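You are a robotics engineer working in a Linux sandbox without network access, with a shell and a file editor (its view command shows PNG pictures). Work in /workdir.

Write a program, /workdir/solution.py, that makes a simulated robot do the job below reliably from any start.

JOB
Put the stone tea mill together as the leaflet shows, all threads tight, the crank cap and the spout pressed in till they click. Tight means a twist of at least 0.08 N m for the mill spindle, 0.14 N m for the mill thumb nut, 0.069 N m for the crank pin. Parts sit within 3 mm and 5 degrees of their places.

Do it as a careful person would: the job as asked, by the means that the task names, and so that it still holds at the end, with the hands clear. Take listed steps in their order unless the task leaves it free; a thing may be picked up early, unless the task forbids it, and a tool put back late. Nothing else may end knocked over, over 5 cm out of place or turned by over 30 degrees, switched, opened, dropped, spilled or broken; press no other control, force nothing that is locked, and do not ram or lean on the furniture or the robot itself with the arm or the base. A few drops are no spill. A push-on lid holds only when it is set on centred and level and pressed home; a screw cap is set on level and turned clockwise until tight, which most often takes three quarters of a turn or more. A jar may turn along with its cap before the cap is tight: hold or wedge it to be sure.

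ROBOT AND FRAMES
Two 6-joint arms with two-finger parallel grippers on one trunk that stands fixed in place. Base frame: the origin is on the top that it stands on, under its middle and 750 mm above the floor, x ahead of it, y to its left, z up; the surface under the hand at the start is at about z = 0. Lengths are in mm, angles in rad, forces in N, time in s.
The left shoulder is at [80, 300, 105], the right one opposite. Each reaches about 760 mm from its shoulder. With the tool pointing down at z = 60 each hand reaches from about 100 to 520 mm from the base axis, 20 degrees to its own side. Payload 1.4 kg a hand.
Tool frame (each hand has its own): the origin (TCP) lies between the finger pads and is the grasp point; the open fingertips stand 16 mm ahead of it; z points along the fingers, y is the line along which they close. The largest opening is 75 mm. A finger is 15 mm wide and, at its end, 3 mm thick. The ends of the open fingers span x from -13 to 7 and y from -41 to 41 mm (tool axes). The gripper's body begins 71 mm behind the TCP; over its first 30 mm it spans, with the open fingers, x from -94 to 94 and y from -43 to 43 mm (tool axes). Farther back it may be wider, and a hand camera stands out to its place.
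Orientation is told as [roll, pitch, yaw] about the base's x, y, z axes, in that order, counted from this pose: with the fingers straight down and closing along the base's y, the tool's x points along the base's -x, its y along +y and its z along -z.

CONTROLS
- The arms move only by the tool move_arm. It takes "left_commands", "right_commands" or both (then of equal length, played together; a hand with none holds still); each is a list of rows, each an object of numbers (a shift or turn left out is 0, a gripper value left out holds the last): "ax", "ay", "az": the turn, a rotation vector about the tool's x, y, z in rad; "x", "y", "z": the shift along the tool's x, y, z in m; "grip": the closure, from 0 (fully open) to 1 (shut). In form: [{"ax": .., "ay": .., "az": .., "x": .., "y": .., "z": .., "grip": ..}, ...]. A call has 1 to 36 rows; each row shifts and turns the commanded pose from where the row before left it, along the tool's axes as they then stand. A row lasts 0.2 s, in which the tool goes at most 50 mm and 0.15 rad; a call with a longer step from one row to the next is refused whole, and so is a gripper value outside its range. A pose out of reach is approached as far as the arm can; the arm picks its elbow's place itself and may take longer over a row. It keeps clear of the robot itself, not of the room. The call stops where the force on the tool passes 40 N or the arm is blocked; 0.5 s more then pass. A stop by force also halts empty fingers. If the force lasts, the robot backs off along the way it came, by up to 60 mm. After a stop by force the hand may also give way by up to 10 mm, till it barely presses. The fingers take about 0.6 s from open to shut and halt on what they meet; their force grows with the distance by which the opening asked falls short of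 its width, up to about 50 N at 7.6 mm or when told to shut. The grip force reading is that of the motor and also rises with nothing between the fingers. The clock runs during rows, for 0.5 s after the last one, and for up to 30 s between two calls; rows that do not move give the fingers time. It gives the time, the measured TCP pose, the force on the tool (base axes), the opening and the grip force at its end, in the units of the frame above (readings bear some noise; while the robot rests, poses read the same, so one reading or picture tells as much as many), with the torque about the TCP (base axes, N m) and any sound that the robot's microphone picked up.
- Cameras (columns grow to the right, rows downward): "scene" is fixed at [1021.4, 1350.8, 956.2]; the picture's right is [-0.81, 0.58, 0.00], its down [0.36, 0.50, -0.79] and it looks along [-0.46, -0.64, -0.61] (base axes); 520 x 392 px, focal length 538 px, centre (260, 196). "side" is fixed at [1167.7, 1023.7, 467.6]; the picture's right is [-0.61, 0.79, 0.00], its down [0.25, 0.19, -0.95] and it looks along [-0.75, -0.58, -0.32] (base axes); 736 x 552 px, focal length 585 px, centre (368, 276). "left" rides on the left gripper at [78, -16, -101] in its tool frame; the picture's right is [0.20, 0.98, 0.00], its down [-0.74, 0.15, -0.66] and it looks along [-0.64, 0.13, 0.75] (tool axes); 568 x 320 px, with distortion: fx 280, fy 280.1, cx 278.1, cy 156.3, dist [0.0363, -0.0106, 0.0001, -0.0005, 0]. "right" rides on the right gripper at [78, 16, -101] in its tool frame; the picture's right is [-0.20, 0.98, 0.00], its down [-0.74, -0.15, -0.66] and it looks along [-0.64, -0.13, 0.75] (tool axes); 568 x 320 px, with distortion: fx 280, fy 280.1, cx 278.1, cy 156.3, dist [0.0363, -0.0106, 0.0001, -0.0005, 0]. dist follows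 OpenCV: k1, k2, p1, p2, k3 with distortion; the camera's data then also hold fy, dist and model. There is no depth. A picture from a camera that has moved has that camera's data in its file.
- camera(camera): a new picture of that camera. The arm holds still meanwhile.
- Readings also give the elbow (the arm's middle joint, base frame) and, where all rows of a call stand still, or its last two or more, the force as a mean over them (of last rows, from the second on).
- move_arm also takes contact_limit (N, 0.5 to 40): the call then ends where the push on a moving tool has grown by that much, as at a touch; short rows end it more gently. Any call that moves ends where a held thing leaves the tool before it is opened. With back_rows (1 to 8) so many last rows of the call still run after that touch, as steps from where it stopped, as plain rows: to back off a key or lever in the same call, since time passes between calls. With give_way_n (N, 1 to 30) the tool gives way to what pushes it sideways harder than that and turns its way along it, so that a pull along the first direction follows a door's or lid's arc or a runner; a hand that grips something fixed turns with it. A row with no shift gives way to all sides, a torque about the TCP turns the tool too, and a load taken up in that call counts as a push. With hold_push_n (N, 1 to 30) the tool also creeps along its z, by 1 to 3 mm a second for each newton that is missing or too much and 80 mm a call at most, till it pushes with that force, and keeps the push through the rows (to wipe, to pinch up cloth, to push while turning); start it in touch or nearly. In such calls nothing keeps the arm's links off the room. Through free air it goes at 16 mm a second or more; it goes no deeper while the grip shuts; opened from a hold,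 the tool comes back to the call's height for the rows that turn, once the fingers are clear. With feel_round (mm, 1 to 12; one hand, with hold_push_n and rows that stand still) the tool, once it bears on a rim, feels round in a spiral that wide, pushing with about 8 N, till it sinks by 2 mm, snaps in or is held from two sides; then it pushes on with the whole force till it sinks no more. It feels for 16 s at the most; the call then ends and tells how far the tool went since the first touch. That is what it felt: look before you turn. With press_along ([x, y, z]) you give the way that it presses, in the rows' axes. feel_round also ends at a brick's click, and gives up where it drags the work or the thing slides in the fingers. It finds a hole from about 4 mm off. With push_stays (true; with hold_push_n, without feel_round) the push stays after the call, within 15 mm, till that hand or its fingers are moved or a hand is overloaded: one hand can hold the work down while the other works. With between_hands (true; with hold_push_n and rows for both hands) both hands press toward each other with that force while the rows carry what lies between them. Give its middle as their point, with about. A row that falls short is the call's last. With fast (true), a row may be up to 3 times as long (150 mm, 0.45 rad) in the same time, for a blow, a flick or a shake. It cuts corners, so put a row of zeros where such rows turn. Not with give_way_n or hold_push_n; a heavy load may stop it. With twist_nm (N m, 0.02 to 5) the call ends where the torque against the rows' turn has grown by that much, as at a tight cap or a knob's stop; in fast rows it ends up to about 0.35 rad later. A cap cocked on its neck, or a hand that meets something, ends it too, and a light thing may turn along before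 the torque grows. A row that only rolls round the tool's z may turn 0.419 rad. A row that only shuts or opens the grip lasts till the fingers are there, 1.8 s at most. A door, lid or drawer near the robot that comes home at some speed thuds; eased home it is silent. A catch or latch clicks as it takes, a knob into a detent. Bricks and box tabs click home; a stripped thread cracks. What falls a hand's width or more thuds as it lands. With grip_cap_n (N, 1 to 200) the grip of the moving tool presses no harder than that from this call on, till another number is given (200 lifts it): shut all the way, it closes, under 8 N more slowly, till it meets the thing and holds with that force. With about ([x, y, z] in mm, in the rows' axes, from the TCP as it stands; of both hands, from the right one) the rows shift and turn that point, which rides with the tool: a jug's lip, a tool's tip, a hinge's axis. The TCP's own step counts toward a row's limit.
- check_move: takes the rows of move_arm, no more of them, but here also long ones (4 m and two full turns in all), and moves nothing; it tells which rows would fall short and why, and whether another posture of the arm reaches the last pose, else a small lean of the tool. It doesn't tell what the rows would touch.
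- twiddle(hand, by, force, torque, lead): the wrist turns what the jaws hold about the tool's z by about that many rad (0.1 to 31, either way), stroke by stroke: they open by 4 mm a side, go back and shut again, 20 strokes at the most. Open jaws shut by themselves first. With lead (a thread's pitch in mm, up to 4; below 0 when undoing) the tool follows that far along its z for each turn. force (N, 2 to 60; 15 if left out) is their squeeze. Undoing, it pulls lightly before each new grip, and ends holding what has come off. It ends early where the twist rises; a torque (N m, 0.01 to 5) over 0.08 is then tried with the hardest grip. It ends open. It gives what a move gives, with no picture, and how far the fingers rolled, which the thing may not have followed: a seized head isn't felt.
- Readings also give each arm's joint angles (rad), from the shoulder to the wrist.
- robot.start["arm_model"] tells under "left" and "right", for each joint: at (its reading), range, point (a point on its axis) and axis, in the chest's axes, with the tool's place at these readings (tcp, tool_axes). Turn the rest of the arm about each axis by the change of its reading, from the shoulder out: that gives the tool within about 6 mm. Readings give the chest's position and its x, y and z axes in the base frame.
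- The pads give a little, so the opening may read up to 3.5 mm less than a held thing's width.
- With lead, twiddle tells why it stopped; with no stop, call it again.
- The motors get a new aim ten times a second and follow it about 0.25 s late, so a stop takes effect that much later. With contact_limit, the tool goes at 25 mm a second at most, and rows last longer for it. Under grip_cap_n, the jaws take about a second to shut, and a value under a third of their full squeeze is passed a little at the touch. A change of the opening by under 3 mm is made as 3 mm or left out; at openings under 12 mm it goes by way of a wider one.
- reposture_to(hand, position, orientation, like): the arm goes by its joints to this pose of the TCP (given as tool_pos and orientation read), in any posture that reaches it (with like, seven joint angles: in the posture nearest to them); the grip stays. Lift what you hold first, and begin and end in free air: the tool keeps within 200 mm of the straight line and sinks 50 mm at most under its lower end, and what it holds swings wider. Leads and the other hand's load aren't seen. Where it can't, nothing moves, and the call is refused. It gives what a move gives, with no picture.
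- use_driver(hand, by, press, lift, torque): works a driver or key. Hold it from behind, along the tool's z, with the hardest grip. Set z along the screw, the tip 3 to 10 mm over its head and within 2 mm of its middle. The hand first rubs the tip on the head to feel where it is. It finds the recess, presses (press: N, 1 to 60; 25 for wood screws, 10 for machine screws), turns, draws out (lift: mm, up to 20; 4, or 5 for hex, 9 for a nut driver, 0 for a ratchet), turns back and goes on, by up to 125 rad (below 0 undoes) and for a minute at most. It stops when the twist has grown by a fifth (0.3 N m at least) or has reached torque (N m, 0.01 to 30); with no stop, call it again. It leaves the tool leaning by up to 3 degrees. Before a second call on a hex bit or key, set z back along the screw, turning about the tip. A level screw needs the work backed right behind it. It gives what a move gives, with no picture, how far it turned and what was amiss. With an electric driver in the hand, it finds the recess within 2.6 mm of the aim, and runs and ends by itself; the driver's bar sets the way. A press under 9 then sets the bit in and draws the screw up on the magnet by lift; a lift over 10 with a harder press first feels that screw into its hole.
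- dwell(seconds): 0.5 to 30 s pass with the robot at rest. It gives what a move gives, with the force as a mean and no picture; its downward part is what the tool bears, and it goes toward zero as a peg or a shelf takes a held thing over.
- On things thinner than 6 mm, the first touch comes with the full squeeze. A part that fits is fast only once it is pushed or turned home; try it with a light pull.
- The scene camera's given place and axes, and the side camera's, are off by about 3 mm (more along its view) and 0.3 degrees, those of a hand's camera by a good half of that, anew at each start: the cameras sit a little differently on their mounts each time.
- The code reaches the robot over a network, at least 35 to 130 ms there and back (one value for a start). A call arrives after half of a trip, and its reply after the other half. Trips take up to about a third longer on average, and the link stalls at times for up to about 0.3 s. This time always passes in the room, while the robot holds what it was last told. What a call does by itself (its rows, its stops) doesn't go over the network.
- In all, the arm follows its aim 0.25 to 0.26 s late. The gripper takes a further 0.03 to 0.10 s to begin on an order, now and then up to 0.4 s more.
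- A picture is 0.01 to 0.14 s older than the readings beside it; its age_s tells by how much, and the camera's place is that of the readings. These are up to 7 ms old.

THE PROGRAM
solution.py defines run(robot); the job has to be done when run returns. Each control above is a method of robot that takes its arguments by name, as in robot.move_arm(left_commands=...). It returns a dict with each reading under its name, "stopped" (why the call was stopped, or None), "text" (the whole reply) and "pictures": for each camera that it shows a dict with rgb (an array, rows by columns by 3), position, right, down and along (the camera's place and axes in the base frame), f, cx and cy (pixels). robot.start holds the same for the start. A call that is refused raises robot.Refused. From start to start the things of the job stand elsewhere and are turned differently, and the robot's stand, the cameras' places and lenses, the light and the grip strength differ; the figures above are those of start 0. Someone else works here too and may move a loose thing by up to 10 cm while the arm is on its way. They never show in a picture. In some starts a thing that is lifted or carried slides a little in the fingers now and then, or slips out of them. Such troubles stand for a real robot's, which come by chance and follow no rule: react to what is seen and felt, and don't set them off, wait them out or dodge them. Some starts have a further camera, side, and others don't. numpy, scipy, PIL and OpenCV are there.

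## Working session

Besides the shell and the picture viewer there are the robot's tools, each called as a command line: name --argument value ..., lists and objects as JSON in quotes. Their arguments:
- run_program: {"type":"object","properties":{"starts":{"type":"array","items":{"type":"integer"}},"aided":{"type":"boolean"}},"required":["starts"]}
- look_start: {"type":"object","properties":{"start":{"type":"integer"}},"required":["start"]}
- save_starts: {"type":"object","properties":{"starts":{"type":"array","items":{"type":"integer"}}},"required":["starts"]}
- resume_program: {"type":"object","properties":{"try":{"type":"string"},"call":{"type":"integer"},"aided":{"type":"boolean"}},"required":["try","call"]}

Start 0 reads:
t: 0.0
left_tool_pos: [396.0, 296.4, 121.5]
left_orientation: [-0.005, 0.016, 0.0]
left_ft_force: [-0.3, -0.1, 0.6]
left_ft_torque: [0.0, 0.0, 0.0]
left_finger_gap: 75.1
left_gripper_force: 0.1
left_joint angles: [0.007, 0.44, 0.0, 1.302, 1.415, 1.566, 0.007]
left_elbow: [191.9, 298.9, 343.9]
right_tool_pos: [304.1, -296.2, 127.2]
right_orientation: [0.008, 0.017, -0.002]
right_ft_force: [-0.9, -0.4, -0.4]
right_ft_torque: [0.02, 0.0, 0.04]
right_finger_gap: 75.1
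right_gripper_force: 0.1
right_joint angles: [0.007, 0.075, 0.0, 1.742, 1.342, 1.562, 0.009]
right_elbow: [100.0, -300.0, 368.1]
chest position: [0.1, -0.2, 105.0]
chest axes: [[1.0, 0.0, 0.0], [0.0, 1.0, 0.0], [0.0, 0.0, 1.0]]
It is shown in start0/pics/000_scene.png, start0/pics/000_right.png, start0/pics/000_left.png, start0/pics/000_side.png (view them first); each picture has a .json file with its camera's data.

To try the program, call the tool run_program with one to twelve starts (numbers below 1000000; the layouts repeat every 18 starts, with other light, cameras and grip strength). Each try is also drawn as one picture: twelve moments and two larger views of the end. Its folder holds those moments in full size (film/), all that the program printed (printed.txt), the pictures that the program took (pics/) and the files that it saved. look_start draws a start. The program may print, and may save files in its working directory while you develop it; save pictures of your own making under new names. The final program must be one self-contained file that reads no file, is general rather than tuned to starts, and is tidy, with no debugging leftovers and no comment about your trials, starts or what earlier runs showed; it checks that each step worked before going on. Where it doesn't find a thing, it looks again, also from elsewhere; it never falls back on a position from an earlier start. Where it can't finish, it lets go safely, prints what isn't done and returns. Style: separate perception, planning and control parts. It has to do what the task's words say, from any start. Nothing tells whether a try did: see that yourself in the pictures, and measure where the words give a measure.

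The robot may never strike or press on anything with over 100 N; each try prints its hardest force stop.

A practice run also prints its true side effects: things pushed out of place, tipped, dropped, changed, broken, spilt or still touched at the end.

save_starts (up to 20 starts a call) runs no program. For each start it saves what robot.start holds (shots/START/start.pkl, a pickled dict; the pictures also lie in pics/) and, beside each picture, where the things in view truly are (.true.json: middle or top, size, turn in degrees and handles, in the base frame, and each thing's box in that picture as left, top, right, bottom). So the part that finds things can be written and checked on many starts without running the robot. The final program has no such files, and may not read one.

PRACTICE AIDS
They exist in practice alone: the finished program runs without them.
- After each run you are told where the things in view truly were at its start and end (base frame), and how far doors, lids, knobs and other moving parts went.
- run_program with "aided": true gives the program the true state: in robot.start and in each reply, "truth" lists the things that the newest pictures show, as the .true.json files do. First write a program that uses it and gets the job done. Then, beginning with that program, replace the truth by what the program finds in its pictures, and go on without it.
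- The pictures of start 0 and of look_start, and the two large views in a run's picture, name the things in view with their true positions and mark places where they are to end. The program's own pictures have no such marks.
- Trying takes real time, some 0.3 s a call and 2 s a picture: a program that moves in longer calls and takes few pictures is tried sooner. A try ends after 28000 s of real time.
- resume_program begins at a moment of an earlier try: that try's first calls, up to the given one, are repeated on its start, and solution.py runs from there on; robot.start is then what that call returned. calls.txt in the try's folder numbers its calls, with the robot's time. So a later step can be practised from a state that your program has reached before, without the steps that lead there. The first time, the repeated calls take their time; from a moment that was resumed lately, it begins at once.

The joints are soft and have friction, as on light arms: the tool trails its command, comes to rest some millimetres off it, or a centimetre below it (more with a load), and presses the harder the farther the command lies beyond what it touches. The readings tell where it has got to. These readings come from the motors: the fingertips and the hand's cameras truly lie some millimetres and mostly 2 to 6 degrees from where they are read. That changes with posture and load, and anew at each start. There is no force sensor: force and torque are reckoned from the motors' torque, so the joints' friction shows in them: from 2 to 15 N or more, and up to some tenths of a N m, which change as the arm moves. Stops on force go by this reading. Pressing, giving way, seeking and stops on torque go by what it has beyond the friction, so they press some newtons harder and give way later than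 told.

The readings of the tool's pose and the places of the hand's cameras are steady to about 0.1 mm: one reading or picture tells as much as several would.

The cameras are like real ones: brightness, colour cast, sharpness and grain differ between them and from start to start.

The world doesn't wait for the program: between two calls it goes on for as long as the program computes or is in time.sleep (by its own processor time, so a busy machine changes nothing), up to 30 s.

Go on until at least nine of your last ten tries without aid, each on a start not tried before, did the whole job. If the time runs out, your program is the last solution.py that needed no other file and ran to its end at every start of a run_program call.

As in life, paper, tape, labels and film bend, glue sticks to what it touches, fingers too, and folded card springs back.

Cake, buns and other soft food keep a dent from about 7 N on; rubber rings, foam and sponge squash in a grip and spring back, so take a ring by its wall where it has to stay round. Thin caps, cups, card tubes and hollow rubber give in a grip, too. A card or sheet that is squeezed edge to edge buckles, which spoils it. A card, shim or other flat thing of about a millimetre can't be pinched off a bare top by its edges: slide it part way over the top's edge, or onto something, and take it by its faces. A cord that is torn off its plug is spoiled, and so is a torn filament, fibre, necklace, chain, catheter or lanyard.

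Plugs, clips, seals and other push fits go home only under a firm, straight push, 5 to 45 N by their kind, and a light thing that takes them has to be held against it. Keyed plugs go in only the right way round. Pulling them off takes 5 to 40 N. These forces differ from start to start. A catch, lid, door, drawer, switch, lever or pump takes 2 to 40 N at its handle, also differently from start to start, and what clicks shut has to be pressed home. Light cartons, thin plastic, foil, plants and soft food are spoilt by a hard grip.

```bash
cd /workdir; ls -laR . | head -60; nproc; free -g; python3 -V; pip list 2>/dev/null
```

```text
.:
total 16
drwxr-xr-x  4 agent agent 4096 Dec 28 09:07 .
drwxr-xr-x 22 root  root  4096 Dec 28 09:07 ..
drwxr-xr-x  2 agent agent 4096 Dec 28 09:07 pics
drwxr-xr-x  3 agent agent 4096 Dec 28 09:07 start0

./pics:
total 8
drwxr-xr-x 2 agent agent 4096 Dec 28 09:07 .
drwxr-xr-x 4 agent agent 4096 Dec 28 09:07 ..

./start0:
total 12
drwxr-xr-x 3 agent agent 4096 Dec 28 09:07 .
drwxr-xr-x 4 agent agent 4096 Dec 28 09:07 ..
drwxr-xr-x 2 agent agent 4096 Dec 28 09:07 pics

./start0/pics:
total 1436
drwxr-xr-x 2 agent agent   4096 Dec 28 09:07 .
drwxr-xr-x 3 agent agent   4096 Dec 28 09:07 ..
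-rw-r--r-- 1 agent agent    275 Jan  1  1970 000_left.json
-rw-r--r-- 1 agent agent 228452 Jan  1  1970 000_left.png
-rw-r--r-- 1 agent agent    274 Jan  1  1970 000_right.json
-rw-r--r-- 1 agent agent 240629 Jan  1  1970 000_right.png
-rw-r--r-- 1 agent agent    194 Jan  1  1970 000_scene.json
-rw-r--r-- 1 agent agent 359871 Jan  1  1970 000_scene.png
-rw-r--r-- 1 agent agent    195 Jan  1  1970 000_side.json
-rw-r--r-- 1 agent agent 610424 Jan  1  1970 000_side.png
2
               total        used        free      shared  buff/cache   available
Mem:               3           0           3           0           0           3
Swap:              0           0           0
Python 3.13.15
```

View /workdir/start0/pics/000_scene.png

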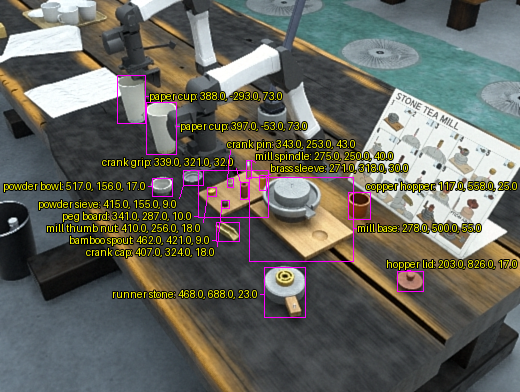

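View /workdir/start0/pics/000_side.png

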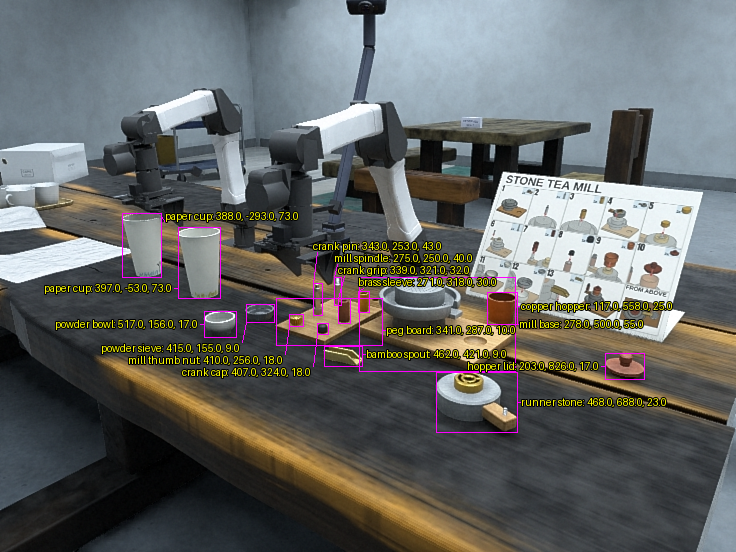

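View /workdir/start0/pics/000_left.png

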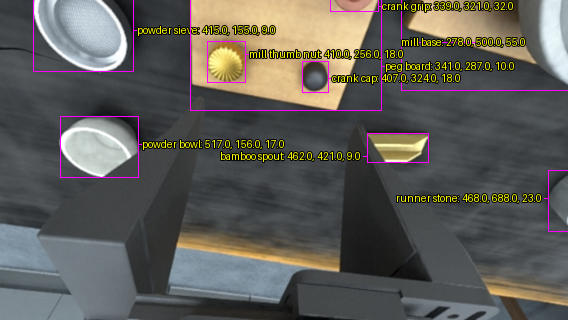

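View /workdir/start0/pics/000_right.png

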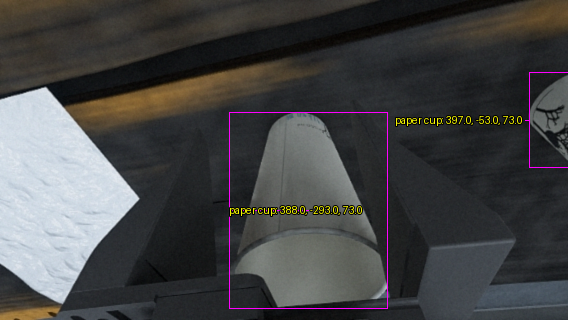

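save_starts --starts '[0,1,2,3,4,5,6,7,8,9,10,11,12,13,14,15,16,17]'

```text
shots/0: start.pkl, pics/000_scene.true.json, pics/000_right.true.json, pics/000_left.true.json, pics/000_side.true.json
shots/1: start.pkl, pics/000_scene.true.json, pics/000_right.true.json, pics/000_left.true.json, pics/000_side.true.json
shots/2: start.pkl, pics/000_scene.true.json, pics/000_right.true.json, pics/000_left.true.json, pics/000_side.true.json
shots/3: start.pkl, pics/000_scene.true.json, pics/000_right.true.json, pics/000_left.true.json, pics/000_side.true.json
shots/4: start.pkl, pics/000_scene.true.json, pics/000_right.true.json, pics/000_left.true.json, pics/000_side.true.json
shots/5: start.pkl, pics/000_scene.true.json, pics/000_right.true.json, pics/000_left.true.json, pics/000_side.true.json
shots/6: start.pkl, pics/000_scene.true.json, pics/000_right.true.json, pics/000_left.true.json, pics/000_side.true.json
shots/7: start.pkl, pics/000_scene.true.json, pics/000_right.true.json, pics/000_left.true.json, pics/000_side.true.json
shots/8: start.pkl, pics/000_scene.true.json, pics/000_right.true.json, pics/000_left.true.json, pics/000_side.true.json
shots/9: start.pkl, pics/000_scene.true.json, pics/000_right.true.json, pics/000_left.true.json, pics/000_side.true.json
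shots/10: start.pkl, pics/000_scene.true.json, pics/000_right.true.json, pics/000_left.true.json, pics/000_side.true.json
shots/11: start.pkl, pics/000_scene.true.json, pics/000_right.true.json, pics/000_left.true.json, pics/000_side.true.json
shots/12: start.pkl, pics/000_scene.true.json, pics/000_right.true.json, pics/000_left.true.json, pics/000_side.true.json
shots/13: start.pkl, pics/000_scene.true.json, pics/000_right.true.json, pics/000_left.true.json, pics/000_side.true.json
shots/14: start.pkl, pics/000_scene.true.json, pics/000_right.true.json, pics/000_left.true.json, pics/000_side.true.json
shots/15: start.pkl, pics/000_scene.true.json, pics/000_right.true.json, pics/000_left.true.json, pics/000_side.true.json
shots/16: start.pkl, pics/000_scene.true.json, pics/000_right.true.json, pics/000_left.true.json, pics/000_side.true.json
shots/17: start.pkl, pics/000_scene.true.json, pics/000_right.true.json, pics/000_left.true.json, pics/000_side.true.json
```

```bash
cd /workdir; cat start0/pics/*.json; python3 -c "
import numpy, scipy, cv2, PIL
print(numpy.__version__, scipy.__version__, cv2.__version__, PIL.__version__)"; python3 -c "import matplotlib; print(matplotlib.__version__)"; python3 -c "import torch"; python3 -c "import sklearn"; which gcc g++ cc
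```

```text
{"position": [319.7, 280.9, 223.4], "right": [-0.2011, 0.9796, -0.0009], "down": [0.7489, 0.1543, 0.6445], "along": [0.6315, 0.1289, -0.7646], "f": 280.0, "cx": 278.1, "cy": 156.3, "fy": 280.1, "dist": [0.0363, -0.0106, 0.0001, -0.0005, 0], "model": "radial", "age_s": 0.114}{"position": [227.4, -280.7, 229.4], "right": [0.2055, 0.9787, 0.0055], "down": [0.749, -0.1608, 0.6427], "along": [0.6298, -0.128, -0.7661], "f": 280.0, "cx": 278.1, "cy": 156.3, "fy": 280.1, "dist": [0.0363, -0.0106, 0.0001, -0.0005, 0], "model": "radial", "age_s": 0.118}{"position": [1021.4, 1350.8, 956.2], "right": [-0.8131, 0.5821, 0.0], "down": [0.3554, 0.4964, -0.792], "along": [-0.461, -0.644, -0.6105], "f": 538.5, "cx": 260.0, "cy": 196.0, "age_s": 0.106}{"position": [1167.7, 1023.7, 467.6], "right": [-0.6147, 0.7888, 0.0], "down": [0.2501, 0.1949, -0.9484], "along": [-0.7481, -0.583, -0.317], "f": 584.9, "cx": 368.0, "cy": 276.0, "age_s": 0.124}2.3.5 1.16.1 4.12.0 12.3.0Traceback (most recent call last):
  File "<string>", line 1, in <module>
    import matplotlib; print(matplotlib.__version__)
    ^^^^^^^^^^^^^^^^^
ModuleNotFoundError: No module named 'matplotlib'
Traceback (most recent call last):
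  File "<string>", line 1, in <module>
    import torch
ModuleNotFoundError: No module named 'torch'
Traceback (most recent call last):
  File "<string>", line 1, in <module>
    import sklearn
ModuleNotFoundError: No module named 'sklearn'
which: no gcc in (/usr/local/sbin:/usr/local/bin:/usr/sbin:/usr/bin:/sbin:/bin)
which: no g++ in (/usr/local/sbin:/usr/local/bin:/usr/sbin:/usr/bin:/sbin:/bin)
which: no cc in (/usr/local/sbin:/usr/local/bin:/usr/sbin:/usr/bin:/sbin:/bin)
```

```bash
cd /workdir; ls shots/0 shots/0/pics shots/1/pics; cat shots/0/pics/000_scene.true.json; echo; python3 -c "
import pickle
d=pickle.load(open('shots/0/start.pkl','rb'))
for k,v in d.items():
    if k=='pictures':
        for c,p in v.items(): print(c,{kk:(vv if kk!='rgb' else vv.shape) for kk,vv in p.items()})
    else: print(k,':',v)
"
```

```text
shots/0:
pics
start.pkl

shots/0/pics:
000_left.json
000_left.png
000_left.true.json
000_right.json
000_right.png
000_right.true.json
000_scene.json
000_scene.png
000_scene.true.json
000_side.json
000_side.png
000_side.true.json

shots/1/pics:
000_left.json
000_left.png
000_left.true.json
000_right.json
000_right.png
000_right.true.json
000_scene.json
000_scene.png
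000_scene.true.json
000_side.json
000_side.png
000_side.true.json
{"time_s": 0.0, "things": [{"name": "mill base", "centre": [278.0, 500.0, 55.0], "size": [250.0, 164.0, 110.0], "yaw": 89.0, "tilt": 0, "foot_top_z": [0.0, 110.0], "box": [249, 177, 353, 261]}, {"name": "brass sleeve", "centre": [271.0, 318.0, 30.0], "size": [22.0, 22.0, 40.0], "yaw": 93.0, "tilt": 0, "foot_top_z": [10.0, 50.0], "box": [259, 175, 266, 190]}, {"name": "runner stone", "centre": [468.0, 688.0, 23.0], "size": [141.0, 96.0, 46.0], "yaw": -112.0, "tilt": 0, "foot_top_z": [0.0, 46.0], "box": [264, 267, 305, 317]}, {"name": "crank grip", "centre": [339.0, 321.0, 32.0], "size": [24.0, 24.0, 44.0], "yaw": 93.0, "tilt": 0, "foot_top_z": [10.0, 54.0], "box": [240, 182, 248, 199]}, {"name": "copper hopper", "centre": [117.0, 558.0, 25.0], "size": [60.0, 60.0, 50.0], "yaw": 119.0, "tilt": 0, "foot_top_z": [0.0, 50.0], "box": [348, 192, 370, 219]}, {"name": "hopper lid", "centre": [203.0, 826.0, 17.0], "size": [60.0, 60.0, 33.0], "yaw": 74.0, "tilt": 0, "foot_top_z": [0.0, 33.0], "box": [397, 271, 423, 291]}, {"name": "powder bowl", "centre": [517.0, 156.0, 17.0], "size": [58.0, 58.0, 34.0], "yaw": 88.0, "tilt": 0, "foot_top_z": [0.0, 34.0], "box": [152, 178, 172, 196]}, {"name": "powder sieve", "centre": [415.0, 155.0, 9.0], "size": [58.0, 57.0, 18.0], "yaw": 69.0, "tilt": 0, "foot_top_z": [0.0, 18.0], "box": [183, 170, 203, 185]}, {"name": "mill spindle", "centre": [275.0, 250.0, 40.0], "size": [14.0, 14.0, 59.0], "yaw": 93.0, "tilt": 0, "foot_top_z": [10.0, 69.0], "box": [246, 160, 251, 178]}, {"name": "mill thumb nut", "centre": [410.0, 256.0, 18.0], "size": [26.0, 26.0, 17.0], "yaw": 93.0, "tilt": 0, "foot_top_z": [10.0, 27.0], "box": [207, 187, 216, 196]}, {"name": "crank pin", "centre": [343.0, 253.0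, 43.0], "size": [18.0, 17.0, 65.0], "yaw": 93.0, "tilt": 0, "foot_top_z": [10.0, 75.0], "box": [227, 178, 233, 187]}, {"name": "crank cap", "centre": [407.0, 324.0, 18.0], "size": [20.0, 20.0, 16.0], "yaw": 93.0, "tilt": 0, "foot_top_z": [10.0, 26.0], "box": [221, 200, 229, 208]}, {"name": "bamboo spout", "centre": [462.0, 421.0, 9.0], "size": [65.0, 22.0, 18.0], "yaw": 103.0, "tilt": 0, "foot_top_z": [0.0, 18.0], "box": [216, 222, 239, 241]}, {"name": "paper cup", "centre": [388.0, -293.0, 73.0], "size": [89.0, 87.0, 146.0], "yaw": 101.0, "tilt": 0, "foot_top_z": [0.0, 146.0], "box": [117, 75, 145, 123]}, {"name": "peg board", "centre": [341.0, 287.0, 10.0], "size": [125.0, 195.0, 20.0], "yaw": 93.0, "tilt": 0, "foot_top_z": [0.0, 20.0], "box": [198, 170, 268, 217]}, {"name": "paper cup", "centre": [397.0, -53.0, 73.0], "size": [89.0, 87.0, 146.0], "yaw": 102.0, "tilt": 0, "foot_top_z": [0.0, 146.0], "box": [146, 102, 176, 154]}]}
stopped : None
text : t: 0.0
left_tool_pos: [396.0, 296.4, 121.5]
left_orientation: [-0.005, 0.016, 0.0]
left_ft_force: [-0.3, -0.1, 0.6]
left_ft_torque: [0.0, 0.0, 0.0]
left_finger_gap: 75.1
left_gripper_force: 0.1
left_joint angles: [0.007, 0.44, 0.0, 1.302, 1.415, 1.566, 0.007]
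left_elbow: [191.9, 298.9, 343.9]
right_tool_pos: [304.1, -296.2, 127.2]
right_orientation: [0.008, 0.017, -0.002]
right_ft_force: [-0.9, -0.4, -0.4]
right_ft_torque: [0.02, 0.0, 0.04]
right_finger_gap: 75.1
right_gripper_force: 0.1
right_joint angles: [0.007, 0.075, 0.0, 1.742, 1.342, 1.562, 0.009]
right_elbow: [100.0, -300.0, 368.1]
chest position: [0.1, -0.2, 105.0]
chest axes: [[1.0, 0.0, 0.0], [0.0, 1.0, 0.0], [0.0, 0.0, 1.0]]
t : 0.0
left_tool_pos : [396.0, 296.4, 121.5]
left_orientation : [-0.005, 0.016, 0.0]
left_ft_force : [-0.3, -0.1, 0.6]
left_ft_torque : [0.0, 0.0, 0.0]
left_finger_gap : 75.1
left_gripper_force : 0.1
left_joint angles : [0.007, 0.44, 0.0, 1.302, 1.415, 1.566, 0.007]
left_elbow : [191.9, 298.9, 343.9]
right_tool_pos : [304.1, -296.2, 127.2]
right_orientation : [0.008, 0.017, -0.002]
right_ft_force : [-0.9, -0.4, -0.4]
right_ft_torque : [0.02, 0.0, 0.04]
right_finger_gap : 75.1
right_gripper_force : 0.1
right_joint angles : [0.007, 0.075, 0.0, 1.742, 1.342, 1.562, 0.009]
right_elbow : [100.0, -300.0, 368.1]
chest position : [0.1, -0.2, 105.0]
chest axes : [[1.0, 0.0, 0.0], [0.0, 1.0, 0.0], [0.0, 0.0, 1.0]]
scene {'position': array([1021.4, 1350.8,  956.2]), 'right': array([-0.8131,  0.5821,  0.    ]), 'down': array([ 0.3554,  0.4964, -0.792 ]), 'along': array([-0.461 , -0.644 , -0.6105]), 'f': 538.5, 'cx': 260.0, 'cy': 196.0, 'age_s': 0.106, 'rgb': (392, 520, 3)}
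right {'position': array([ 227.4, -280.7,  229.4]), 'right': array([0.2055, 0.9787, 0.0055]), 'down': array([ 0.749 , -0.1608,  0.6427]), 'along': array([ 0.6298, -0.128 , -0.7661]), 'f': 280.0, 'cx': 278.1, 'cy': 156.3, 'fy': 280.1, 'dist': array([ 0.0363, -0.0106,  0.0001, -0.0005,  0.    ]), 'model': 'radial', 'age_s': 0.118, 'rgb': (320, 568, 3)}
left {'position': array([319.7, 280.9, 223.4]), 'right': array([-2.011e-01,  9.796e-01, -9.000e-04]), 'down': array([0.7489, 0.1543, 0.6445]), 'along': array([ 0.6315,  0.1289, -0.7646]), 'f': 280.0, 'cx': 278.1, 'cy': 156.3, 'fy': 280.1, 'dist': array([ 0.0363, -0.0106,  0.0001, -0.0005,  0.    ]), 'model': 'radial', 'age_s': 0.114, 'rgb': (320, 568, 3)}
side {'position': array([1167.7, 1023.7,  467.6]), 'right': array([-0.6147,  0.7888,  0.    ]), 'down': array([ 0.2501,  0.1949, -0.9484]), 'along': array([-0.7481, -0.583 , -0.317 ]), 'f': 584.9, 'cx': 368.0, 'cy': 276.0, 'age_s': 0.124, 'rgb': (552, 736, 3)}
arm_model : {'left': {'at': [0.00681, 0.44, 0.0, 1.30254, 1.41494, 1.56573, 0.00681], 'range': [[-2.58309, 3.01942], [-1.53589, 2.05949], [0.0, 0.0], [0.03491, 3.05433], [-1.53589, 1.53589], [0.03491, 3.10669], [-2.05949, 2.05949]], 'point': [[60.0, 300.0, -40.9], [80.0, 299.8, 0.0], [80.0, 299.8, 0.0], [192.5, 299.1, 238.9], [444.1, 297.4, 256.1], [482.4, 297.1, 181.5], [442.4, 297.2, 146.8]], 'axis': [[0.0, 0.0, -1.0], [0.0068, 1.0, 0.0], [0.0, 0.0, 0.0], [0.0068, 1.0, 0.0], [0.0068, 1.0, 0.0], [0.9999, -0.0068, -0.0161], [0.0161, 0.0049, 0.9999]], 'slides': [False, False, False, False, False, False, False], 'tcp': [396.2, 296.6, 16.5], 'tool_axes': [[-0.9999, 0.0001, 0.0161], [0.0, 1.0, -0.0049], [-0.0161, -0.0049, -0.9999]]}, 'right': {'at': [0.0075, 0.0754, 0.0, 1.74219, 1.34146, 1.56207, 0.00855], 'range': [[-2.58309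, 3.01942], [-1.53589, 2.05949], [0.0, 0.0], [0.03491, 3.05433], [-1.53589, 1.53589], [0.03491, 3.10669], [-2.05949, 2.05949]], 'point': [[60.0, -300.0, -40.9], [80.0, -299.8, 0.0], [80.0, -299.8, 0.0], [99.9, -299.7, 263.3], [352.1, -297.8, 261.6], [390.3, -297.5, 186.9], [350.2, -297.5, 152.3]], 'axis': [[0.0, 0.0, 1.0], [-0.0076, 1.0, 0.0], [0.0, 0.0, 0.0], [-0.0076, 1.0, 0.0], [-0.0076, 1.0, 0.0], [-0.9998, -0.0076, 0.0174], [-0.0175, 0.0086, -0.9998]], 'slides': [False, False, False, False, False, False, False], 'tcp': [303.9, -296.3, 22.1], 'tool_axes': [[-0.9998, 0.001, 0.0175], [0.0012, 1.0, 0.0086], [-0.0175, 0.0086, -0.9998]]}}
```

```bash
cd /workdir; mkdir -p tmp; python3 -c "
import pickle,json,numpy as np,cv2,glob
ims=[]
for s in range(18):
    d=pickle.load(open(f'shots/{s}/start.pkl','rb'))
    print('---',s,list(d['pictures']),d['left_tool_pos'],d['right_tool_pos'],d['chest position'])
    for c in ('scene','side'):
        if c in d['pictures']:
            p=d['pictures'][c]; print('  ',c,p['position'],p['along'],p['f'],p['rgb'].shape)
    p=d['pictures']['left']; print('  ',p['f'],p['rgb'].shape,p['dist'])
    T={}
    for f in glob.glob(f'shots/{s}/pics/*.true.json'):
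        for t in json.load(open(f))['things']:
            T[t['name']+str(t['centre'])]=t
    for t in T.values():
        if t['name'] in ('mill base','peg board','runner stone'): print('    ',t['name'],t['centre'],t['size'],t['yaw'])
    print('    ',[t['name'] for t in T.values()])
"
```

```text
--- 0 ['scene', 'right', 'left', 'side'] [396.0, 296.4, 121.5] [304.1, -296.2, 127.2] [0.1, -0.2, 105.0]
   scene [1021.4 1350.8  956.2] [-0.461  -0.644  -0.6105] 538.5 (392, 520, 3)
   side [1167.7 1023.7  467.6] [-0.7481 -0.583  -0.317 ] 584.9 (552, 736, 3)
   280.0 (320, 568, 3) [ 0.0363 -0.0106  0.0001 -0.0005  0.    ]
     mill base [278.0, 500.0, 55.0] [250.0, 164.0, 110.0] 89.0
     runner stone [468.0, 688.0, 23.0] [141.0, 96.0, 46.0] -112.0
     peg board [341.0, 287.0, 10.0] [125.0, 195.0, 20.0] 93.0
     ['mill base', 'brass sleeve', 'runner stone', 'crank grip', 'copper hopper', 'hopper lid', 'powder bowl', 'powder sieve', 'mill spindle', 'mill thumb nut', 'crank pin', 'crank cap', 'bamboo spout', 'paper cup', 'peg board', 'paper cup']
--- 1 ['scene', 'right', 'left', 'side'] [396.0, 296.8, 117.0] [397.8, -296.3, 121.9] [0.1, 0.2, 105.0]
   scene [838.7  -6.3 850. ] [-0.6204 -0.0763 -0.7805] 428.1 (392, 520, 3)
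   side [-260.8 -765.4  532.5] [ 0.4892  0.7678 -0.4138] 613.6 (552, 736, 3)
   280.0 (320, 568, 3) [ 0.0363 -0.0106  0.0001 -0.0005  0.    ]
     mill base [315.0, -73.0, 55.0] [250.0, 164.0, 110.0] -93.0
     runner stone [229.0, -313.0, 23.0] [141.0, 96.0, 46.0] 96.0
     peg board [251.0, 145.0, 10.0] [125.0, 195.0, 20.0] -89.0
     ['mill base', 'brass sleeve', 'runner stone', 'crank grip', 'copper hopper', 'hopper lid', 'powder bowl', 'powder sieve', 'mill spindle', 'mill thumb nut', 'crank pin', 'crank cap', 'bamboo spout', 'peg board', 'paper cup', 'leaflet']
--- 2 ['scene', 'right', 'left', 'side'] [398.6, 296.4, 115.9] [397.5, -296.9, 121.7] [-0.0, 0.0, 104.8]
   scene [-409.  -698.1  729.1] [ 0.5528  0.6096 -0.5681] 428.9 (392, 520, 3)
   side [-800.9  770.7  497. ] [ 0.7871 -0.5591 -0.2605] 758.3 (552, 736, 3)
   280.0 (320, 568, 3) [ 0.0363 -0.0106  0.0001 -0.0005  0.    ]
     mill base [257.0, -131.0, 55.0] [250.0, 164.0, 110.0] -89.0
     runner stone [170.0, -370.0, 23.0] [141.0, 96.0, 46.0] 89.0
     peg board [196.0, 88.0, 10.0] [125.0, 195.0, 20.0] -93.0
     ['mill base', 'brass sleeve', 'runner stone', 'crank grip', 'copper hopper', 'hopper lid', 'powder bowl', 'powder sieve', 'mill spindle', 'mill thumb nut', 'crank pin', 'crank cap', 'bamboo spout', 'paper cup', 'leaflet', 'peg board']
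--- 3 ['scene', 'right', 'left', 'side'] [397.8, 296.3, 117.7] [304.0, -295.8, 126.4] [0.1, -0.1, 105.0]
   scene [1274.5 1194.4  907.9] [-0.6308 -0.5358 -0.5613] 538.5 (392, 520, 3)
   side [ 833.7 1252.   476. ] [-0.493 -0.792 -0.36 ] 610.8 (552, 736, 3)
   280.0 (320, 568, 3) [ 0.0363 -0.0106  0.0001 -0.0005  0.    ]
     mill base [279.0, 495.0, 55.0] [250.0, 164.0, 110.0] 89.0
     runner stone [425.0, 747.0, 23.0] [141.0, 96.0, 46.0] -117.0
     peg board [344.0, 272.0, 10.0] [125.0, 195.0, 20.0] 92.0
     ['mill base', 'brass sleeve', 'runner stone', 'crank grip', 'copper hopper', 'hopper lid', 'powder bowl', 'powder sieve', 'mill spindle', 'mill thumb nut', 'crank pin', 'crank cap', 'bamboo spout', 'paper cup', 'peg board', 'paper cup']
--- 4 ['scene', 'right', 'left', 'side'] [396.6, 296.5, 118.3] [396.0, -296.8, 123.6] [-0.1, 0.1, 105.2]
   scene [ 761.4 1145.4  861.6] [-0.3752 -0.5573 -0.7407] 451.3 (392, 520, 3)
   side [1165.1 1532.8  470.3] [-0.6215 -0.745  -0.2424] 758.3 (552, 736, 3)
   280.0 (320, 568, 3) [ 0.0363 -0.0106  0.0001 -0.0005  0.    ]
     mill base [278.0, 576.0, 55.0] [250.0, 164.0, 110.0] 89.0
     runner stone [379.0, 850.0, 23.0] [141.0, 96.0, 46.0] -106.0
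     peg board [344.0, 369.0, 10.0] [125.0, 195.0, 20.0] 89.0
     ['mill base', 'brass sleeve', 'runner stone', 'crank grip', 'copper hopper', 'hopper lid', 'powder bowl', 'powder sieve', 'mill spindle', 'mill thumb nut', 'crank pin', 'crank cap', 'bamboo spout', 'paper cup', 'peg board', 'paper cup']
--- 5 ['scene', 'right', 'left', 'side'] [397.3, 296.5, 113.6] [398.3, -296.7, 122.5] [0.0, 0.1, 104.9]
   scene [ 479.3 1113.1  900.7] [-0.1867 -0.5272 -0.829 ] 442.0 (392, 520, 3)
   side [1014.9 1107.3  418.2] [-0.7148 -0.6305 -0.3027] 609.4 (552, 736, 3)
   280.0 (320, 568, 3) [ 0.0363 -0.0106  0.0001 -0.0005  0.    ]
     mill base [281.0, 568.0, 55.0] [250.0, 164.0, 110.0] 94.0
     runner stone [375.0, 833.0, 23.0] [141.0, 96.0, 46.0] -112.0
     peg board [338.0, 355.0, 10.0] [125.0, 195.0, 20.0] 90.0
     ['mill base', 'brass sleeve', 'runner stone', 'crank grip', 'copper hopper', 'hopper lid', 'powder bowl', 'powder sieve', 'mill spindle', 'mill thumb nut', 'crank pin', 'crank cap', 'bamboo spout', 'paper cup', 'peg board', 'paper cup']
--- 6 ['scene', 'right', 'left', 'side'] [396.9, 297.1, 118.9] [396.6, -296.8, 123.7] [-0.1, 0.0, 104.9]
   scene [ 867.9 1276.1 1162.6] [-0.3653 -0.4963 -0.7876] 538.5 (392, 520, 3)
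   side [1070.1 1099.9  482.2] [-0.7172 -0.5863 -0.3765] 592.9 (552, 736, 3)
   280.0 (320, 568, 3) [ 0.0363 -0.0106  0.0001 -0.0005  0.    ]
     mill base [304.0, 593.0, 55.0] [250.0, 164.0, 110.0] 92.0
     runner stone [461.0, 833.0, 23.0] [141.0, 96.0, 46.0] -69.0
     peg board [350.0, 370.0, 10.0] [125.0, 195.0, 20.0] 84.0
     ['mill base', 'brass sleeve', 'runner stone', 'crank grip', 'copper hopper', 'hopper lid', 'powder bowl', 'powder sieve', 'mill spindle', 'mill thumb nut', 'crank pin', 'crank cap', 'bamboo spout', 'paper cup', 'peg board', 'paper cup']
--- 7 ['scene', 'right', 'left', 'side'] [395.6, 297.0, 121.2] [397.2, -296.8, 122.3] [-0.0, -0.0, 104.9]
   scene [  218.8 -1059.2   687.8] [ 0.1156  0.7264 -0.6775] 457.1 (392, 520, 3)
   side [ -181.7 -1444.3   402.9] [ 0.3931  0.8955 -0.2087] 758.3 (552, 736, 3)
   280.0 (320, 568, 3) [ 0.0363 -0.0106  0.0001 -0.0005  0.    ]
     mill base [299.0, -403.0, 55.0] [250.0, 164.0, 110.0] -93.0
     runner stone [246.0, -647.0, 23.0] [141.0, 96.0, 46.0] 88.0
     peg board [262.0, -155.0, 10.0] [125.0, 195.0, 20.0] -90.0
     ['mill base', 'brass sleeve', 'runner stone', 'crank grip', 'copper hopper', 'hopper lid', 'powder bowl', 'powder sieve', 'mill spindle', 'mill thumb nut', 'crank pin', 'crank cap', 'bamboo spout', 'paper cup', 'peg board', 'paper cup']
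--- 8 ['scene', 'right', 'left', 'side'] [398.2, 296.3, 117.7] [396.5, -297.1, 121.7] [-0.1, 0.2, 105.1]
   scene [-224.9 -710.1 1185. ] [ 0.3271  0.4775 -0.8155] 538.5 (392, 520, 3)
   side [1103.4 -296.6  536.7] [-0.8916  0.1719 -0.4189] 758.3 (552, 736, 3)
   280.0 (320, 568, 3) [ 0.0363 -0.0106  0.0001 -0.0005  0.    ]
     mill base [296.0, -142.0, 55.0] [250.0, 164.0, 110.0] -92.0
     runner stone [197.0, -396.0, 23.0] [141.0, 96.0, 46.0] 100.0
     peg board [255.0, 77.0, 10.0] [125.0, 195.0, 20.0] -98.0
     ['mill base', 'brass sleeve', 'runner stone', 'crank grip', 'copper hopper', 'hopper lid', 'powder bowl', 'powder sieve', 'mill spindle', 'mill thumb nut', 'crank pin', 'crank cap', 'bamboo spout', 'paper cup', 'peg board', 'leaflet']
--- 9 ['scene', 'right', 'left', 'side'] [396.2, 296.4, 118.1] [397.6, -296.4, 123.3] [0.1, -0.0, 105.0]
   scene [ 826.7 1205.5 1239.7] [-0.3252 -0.4524 -0.8304] 538.5 (392, 520, 3)
   side [ 766.7 1260.8  573.1] [-0.4563 -0.7336 -0.5036] 632.7 (552, 736, 3)
   280.0 (320, 568, 3) [ 0.0363 -0.0106  0.0001 -0.0005  0.    ]
     mill base [308.0, 574.0, 55.0] [250.0, 164.0, 110.0] 91.0
     runner stone [432.0, 839.0, 23.0] [141.0, 96.0, 46.0] -115.0
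     peg board [338.0, 355.0, 10.0] [125.0, 195.0, 20.0] 90.0
     ['mill base', 'brass sleeve', 'runner stone', 'crank grip', 'copper hopper', 'hopper lid', 'powder bowl', 'powder sieve', 'mill spindle', 'mill thumb nut', 'crank pin', 'crank cap', 'bamboo spout', 'paper cup', 'peg board', 'paper cup']
--- 10 ['scene', 'right', 'left', 'side'] [396.7, 296.6, 116.8] [397.6, -296.8, 121.4] [0.2, 0.1, 105.0]
   scene [908.8 -35.6 862.1] [-0.645  -0.0962 -0.7581] 490.3 (392, 520, 3)
   side [ 190.1 -973.1  445.9] [ 0.1683  0.9119 -0.3744] 728.8 (552, 736, 3)
   280.0 (320, 568, 3) [ 0.0363 -0.0106  0.0001 -0.0005  0.    ]
     mill base [313.0, -133.0, 55.0] [250.0, 164.0, 110.0] -89.0
     runner stone [205.0, -365.0, 23.0] [141.0, 96.0, 46.0] 90.0
     peg board [245.0, 91.0, 10.0] [125.0, 195.0, 20.0] -87.0
     ['mill base', 'brass sleeve', 'runner stone', 'crank grip', 'copper hopper', 'hopper lid', 'powder bowl', 'powder sieve', 'mill spindle', 'mill thumb nut', 'crank pin', 'crank cap', 'bamboo spout', 'paper cup', 'leaflet', 'peg board']
--- 11 ['scene', 'right', 'left', 'side'] [398.5, 296.5, 113.9] [396.1, -296.6, 122.1] [0.0, 0.1, 104.9]
   scene [  234.7 -1137.2   684.4] [ 0.0681  0.7728 -0.631 ] 433.7 (392, 520, 3)
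   side [ -363.8 -1822.4   701.6] [ 0.3604  0.8691 -0.3387] 758.3 (552, 736, 3)
   280.0 (320, 568, 3) [ 0.0363 -0.0106  0.0001 -0.0005  0.    ]
     mill base [304.0, -397.0, 55.0] [250.0, 164.0, 110.0] -89.0
     runner stone [212.0, -672.0, 23.0] [141.0, 96.0, 46.0] 63.0
     peg board [251.0, -155.0, 10.0] [125.0, 195.0, 20.0] -88.0
     ['mill base', 'brass sleeve', 'runner stone', 'crank grip', 'copper hopper', 'hopper lid', 'powder bowl', 'powder sieve', 'mill spindle', 'mill thumb nut', 'crank pin', 'crank cap', 'bamboo spout', 'paper cup', 'peg board', 'paper cup']
--- 12 ['scene', 'right', 'left', 'side'] [396.8, 297.0, 128.7] [396.2, -296.9, 124.0] [-0.0, -0.1, 104.9]
   scene [-206.2  507.2  698.1] [ 0.5468 -0.5747 -0.6089] 498.1 (392, 520, 3)
   side [   70.2 -1013.    349.2] [ 0.2637  0.9254 -0.2721] 737.0 (552, 736, 3)
   280.0 (320, 568, 3) [ 0.0363 -0.0106  0.0001 -0.0005  0.    ]
     mill base [316.0, -195.0, 55.0] [250.0, 164.0, 110.0] -89.0
     runner stone [190.0, -455.0, 23.0] [141.0, 96.0, 46.0] 104.0
     peg board [242.0, 24.0, 10.0] [125.0, 195.0, 20.0] -85.0
     ['mill base', 'brass sleeve', 'runner stone', 'crank grip', 'copper hopper', 'hopper lid', 'powder bowl', 'powder sieve', 'mill spindle', 'mill thumb nut', 'crank pin', 'crank cap', 'bamboo spout', 'paper cup', 'leaflet', 'peg board']
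--- 13 ['scene', 'right', 'left', 'side'] [395.9, 296.8, 116.9] [398.3, -296.5, 121.5] [-0.1, -0.1, 105.0]
   scene [-174.1 -685.8  887.7] [ 0.3155  0.5685 -0.7598] 433.3 (392, 520, 3)
   side [-720.8  762.1  660.8] [ 0.7328 -0.5547 -0.3941] 758.3 (552, 736, 3)
   280.0 (320, 568, 3) [ 0.0363 -0.0106  0.0001 -0.0005  0.    ]
     mill base [256.0, -143.0, 55.0] [250.0, 164.0, 110.0] -89.0
     runner stone [182.0, -379.0, 23.0] [141.0, 96.0, 46.0] 102.0
     peg board [196.0, 69.0, 10.0] [125.0, 195.0, 20.0] -87.0
     ['mill base', 'brass sleeve', 'runner stone', 'crank grip', 'copper hopper', 'hopper lid', 'powder bowl', 'powder sieve', 'mill spindle', 'mill thumb nut', 'crank pin', 'crank cap', 'bamboo spout', 'leaflet', 'paper cup', 'peg board']
--- 14 ['scene', 'right', 'left', 'side'] [398.6, 296.6, 128.9] [302.7, -297.3, 127.7] [-0.0, -0.0, 105.2]
   scene [946.3 985.7 825.2] [-0.5129 -0.5187 -0.684 ] 438.0 (392, 520, 3)
   side [ 494.2 1279.1  559.3] [-0.1463 -0.8565 -0.495 ] 680.4 (552, 736, 3)
   280.0 (320, 568, 3) [ 0.0363 -0.0106  0.0001 -0.0005  0.    ]
     mill base [292.0, 508.0, 55.0] [250.0, 164.0, 110.0] 86.0
     runner stone [388.0, 747.0, 23.0] [141.0, 96.0, 46.0] -107.0
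     peg board [348.0, 261.0, 10.0] [125.0, 195.0, 20.0] 86.0
     ['mill base', 'brass sleeve', 'runner stone', 'crank grip', 'copper hopper', 'hopper lid', 'powder bowl', 'powder sieve', 'mill spindle', 'mill thumb nut', 'crank pin', 'crank cap', 'bamboo spout', 'paper cup', 'peg board', 'paper cup']
--- 15 ['scene', 'right', 'left', 'side'] [396.4, 296.6, 110.6] [398.7, -296.6, 125.5] [-0.1, -0.2, 104.9]
   scene [-32.  424.3 955.2] [ 0.228  -0.4849 -0.8443] 482.2 (392, 520, 3)
   side [1027.6 -317.6  542.5] [-0.864   0.1679 -0.4747] 738.0 (552, 736, 3)
   280.0 (320, 568, 3) [ 0.0363 -0.0106  0.0001 -0.0005  0.    ]
     mill base [308.0, -125.0, 55.0] [250.0, 164.0, 110.0] -94.0
     runner stone [199.0, -406.0, 23.0] [141.0, 96.0, 46.0] 96.0
     peg board [262.0, 95.0, 10.0] [125.0, 195.0, 20.0] -90.0
     ['mill base', 'brass sleeve', 'runner stone', 'crank grip', 'copper hopper', 'hopper lid', 'powder bowl', 'powder sieve', 'mill spindle', 'mill thumb nut', 'crank pin', 'crank cap', 'bamboo spout', 'paper cup', 'peg board', 'leaflet']
--- 16 ['scene', 'right', 'left', 'side'] [397.4, 296.3, 117.3] [397.7, -296.5, 122.1] [-0.0, 0.1, 105.1]
   scene [954.6  -1.5 807.4] [-0.684  -0.0812 -0.725 ] 454.6 (392, 520, 3)
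   side [-250.6 -733.8  540.6] [ 0.5369  0.7108 -0.4544] 607.6 (552, 736, 3)
   280.0 (320, 568, 3) [ 0.0363 -0.0106  0.0001 -0.0005  0.    ]
     mill base [302.0, -102.0, 55.0] [250.0, 164.0, 110.0] -88.0
     runner stone [212.0, -350.0, 23.0] [141.0, 96.0, 46.0] 115.0
     peg board [244.0, 128.0, 10.0] [125.0, 195.0, 20.0] -92.0
     ['mill base', 'brass sleeve', 'runner stone', 'crank grip', 'copper hopper', 'hopper lid', 'powder bowl', 'powder sieve', 'mill spindle', 'mill thumb nut', 'crank pin', 'crank cap', 'bamboo spout', 'peg board', 'paper cup', 'leaflet']
--- 17 ['scene', 'right', 'left', 'side'] [397.3, 296.5, 118.1] [396.9, -296.6, 121.9] [-0.1, -0.1, 105.0]
   scene [-149.3 -617.6  769.5] [ 0.4353  0.5537 -0.7099] 523.2 (392, 520, 3)
   side [-552.9 -983.5  404. ] [ 0.6353  0.7498 -0.1847] 758.3 (552, 736, 3)
   280.0 (320, 568, 3) [ 0.0363 -0.0106  0.0001 -0.0005  0.    ]
     mill base [298.0, -104.0, 55.0] [250.0, 164.0, 110.0] -90.0
     runner stone [192.0, -333.0, 23.0] [141.0, 96.0, 46.0] 86.0
     peg board [249.0, 102.0, 10.0] [125.0, 195.0, 20.0] -90.0
     ['mill base', 'brass sleeve', 'runner stone', 'crank grip', 'copper hopper', 'hopper lid', 'powder bowl', 'powder sieve', 'mill spindle', 'mill thumb nut', 'crank pin', 'crank cap', 'bamboo spout', 'paper cup', 'peg board', 'leaflet']
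```

```bash
cd /workdir; python3 -c "
import pickle,json,numpy as np,cv2,glob
for k in range(2):
    ims=[]
    for s in range(9*k,9*k+9):
        d=pickle.load(open(f'shots/{s}/start.pkl','rb'))
        im=np.ascontiguousarray(d['pictures']['scene']['rgb'][:,:,::-1]); cv2.putText(im,str(s),(5,25),0,0.9,(0,255,255),2)
        ims.append(im)
    cv2.imwrite(f'tmp/scenes{k}.png',np.vstack([np.hstack(ims[i*3:i*3+3]) for i in range(3)]))
d=pickle.load(open('shots/0/start.pkl','rb'))
im=d['pictures']['side']['rgb'][160:350,460:720,::-1]
cv2.imwrite('tmp/leaf.png',cv2.resize(im,None,fx=5,fy=5,interpolation=cv2.INTER_CUBIC))
"
```

```text
(no output)
```

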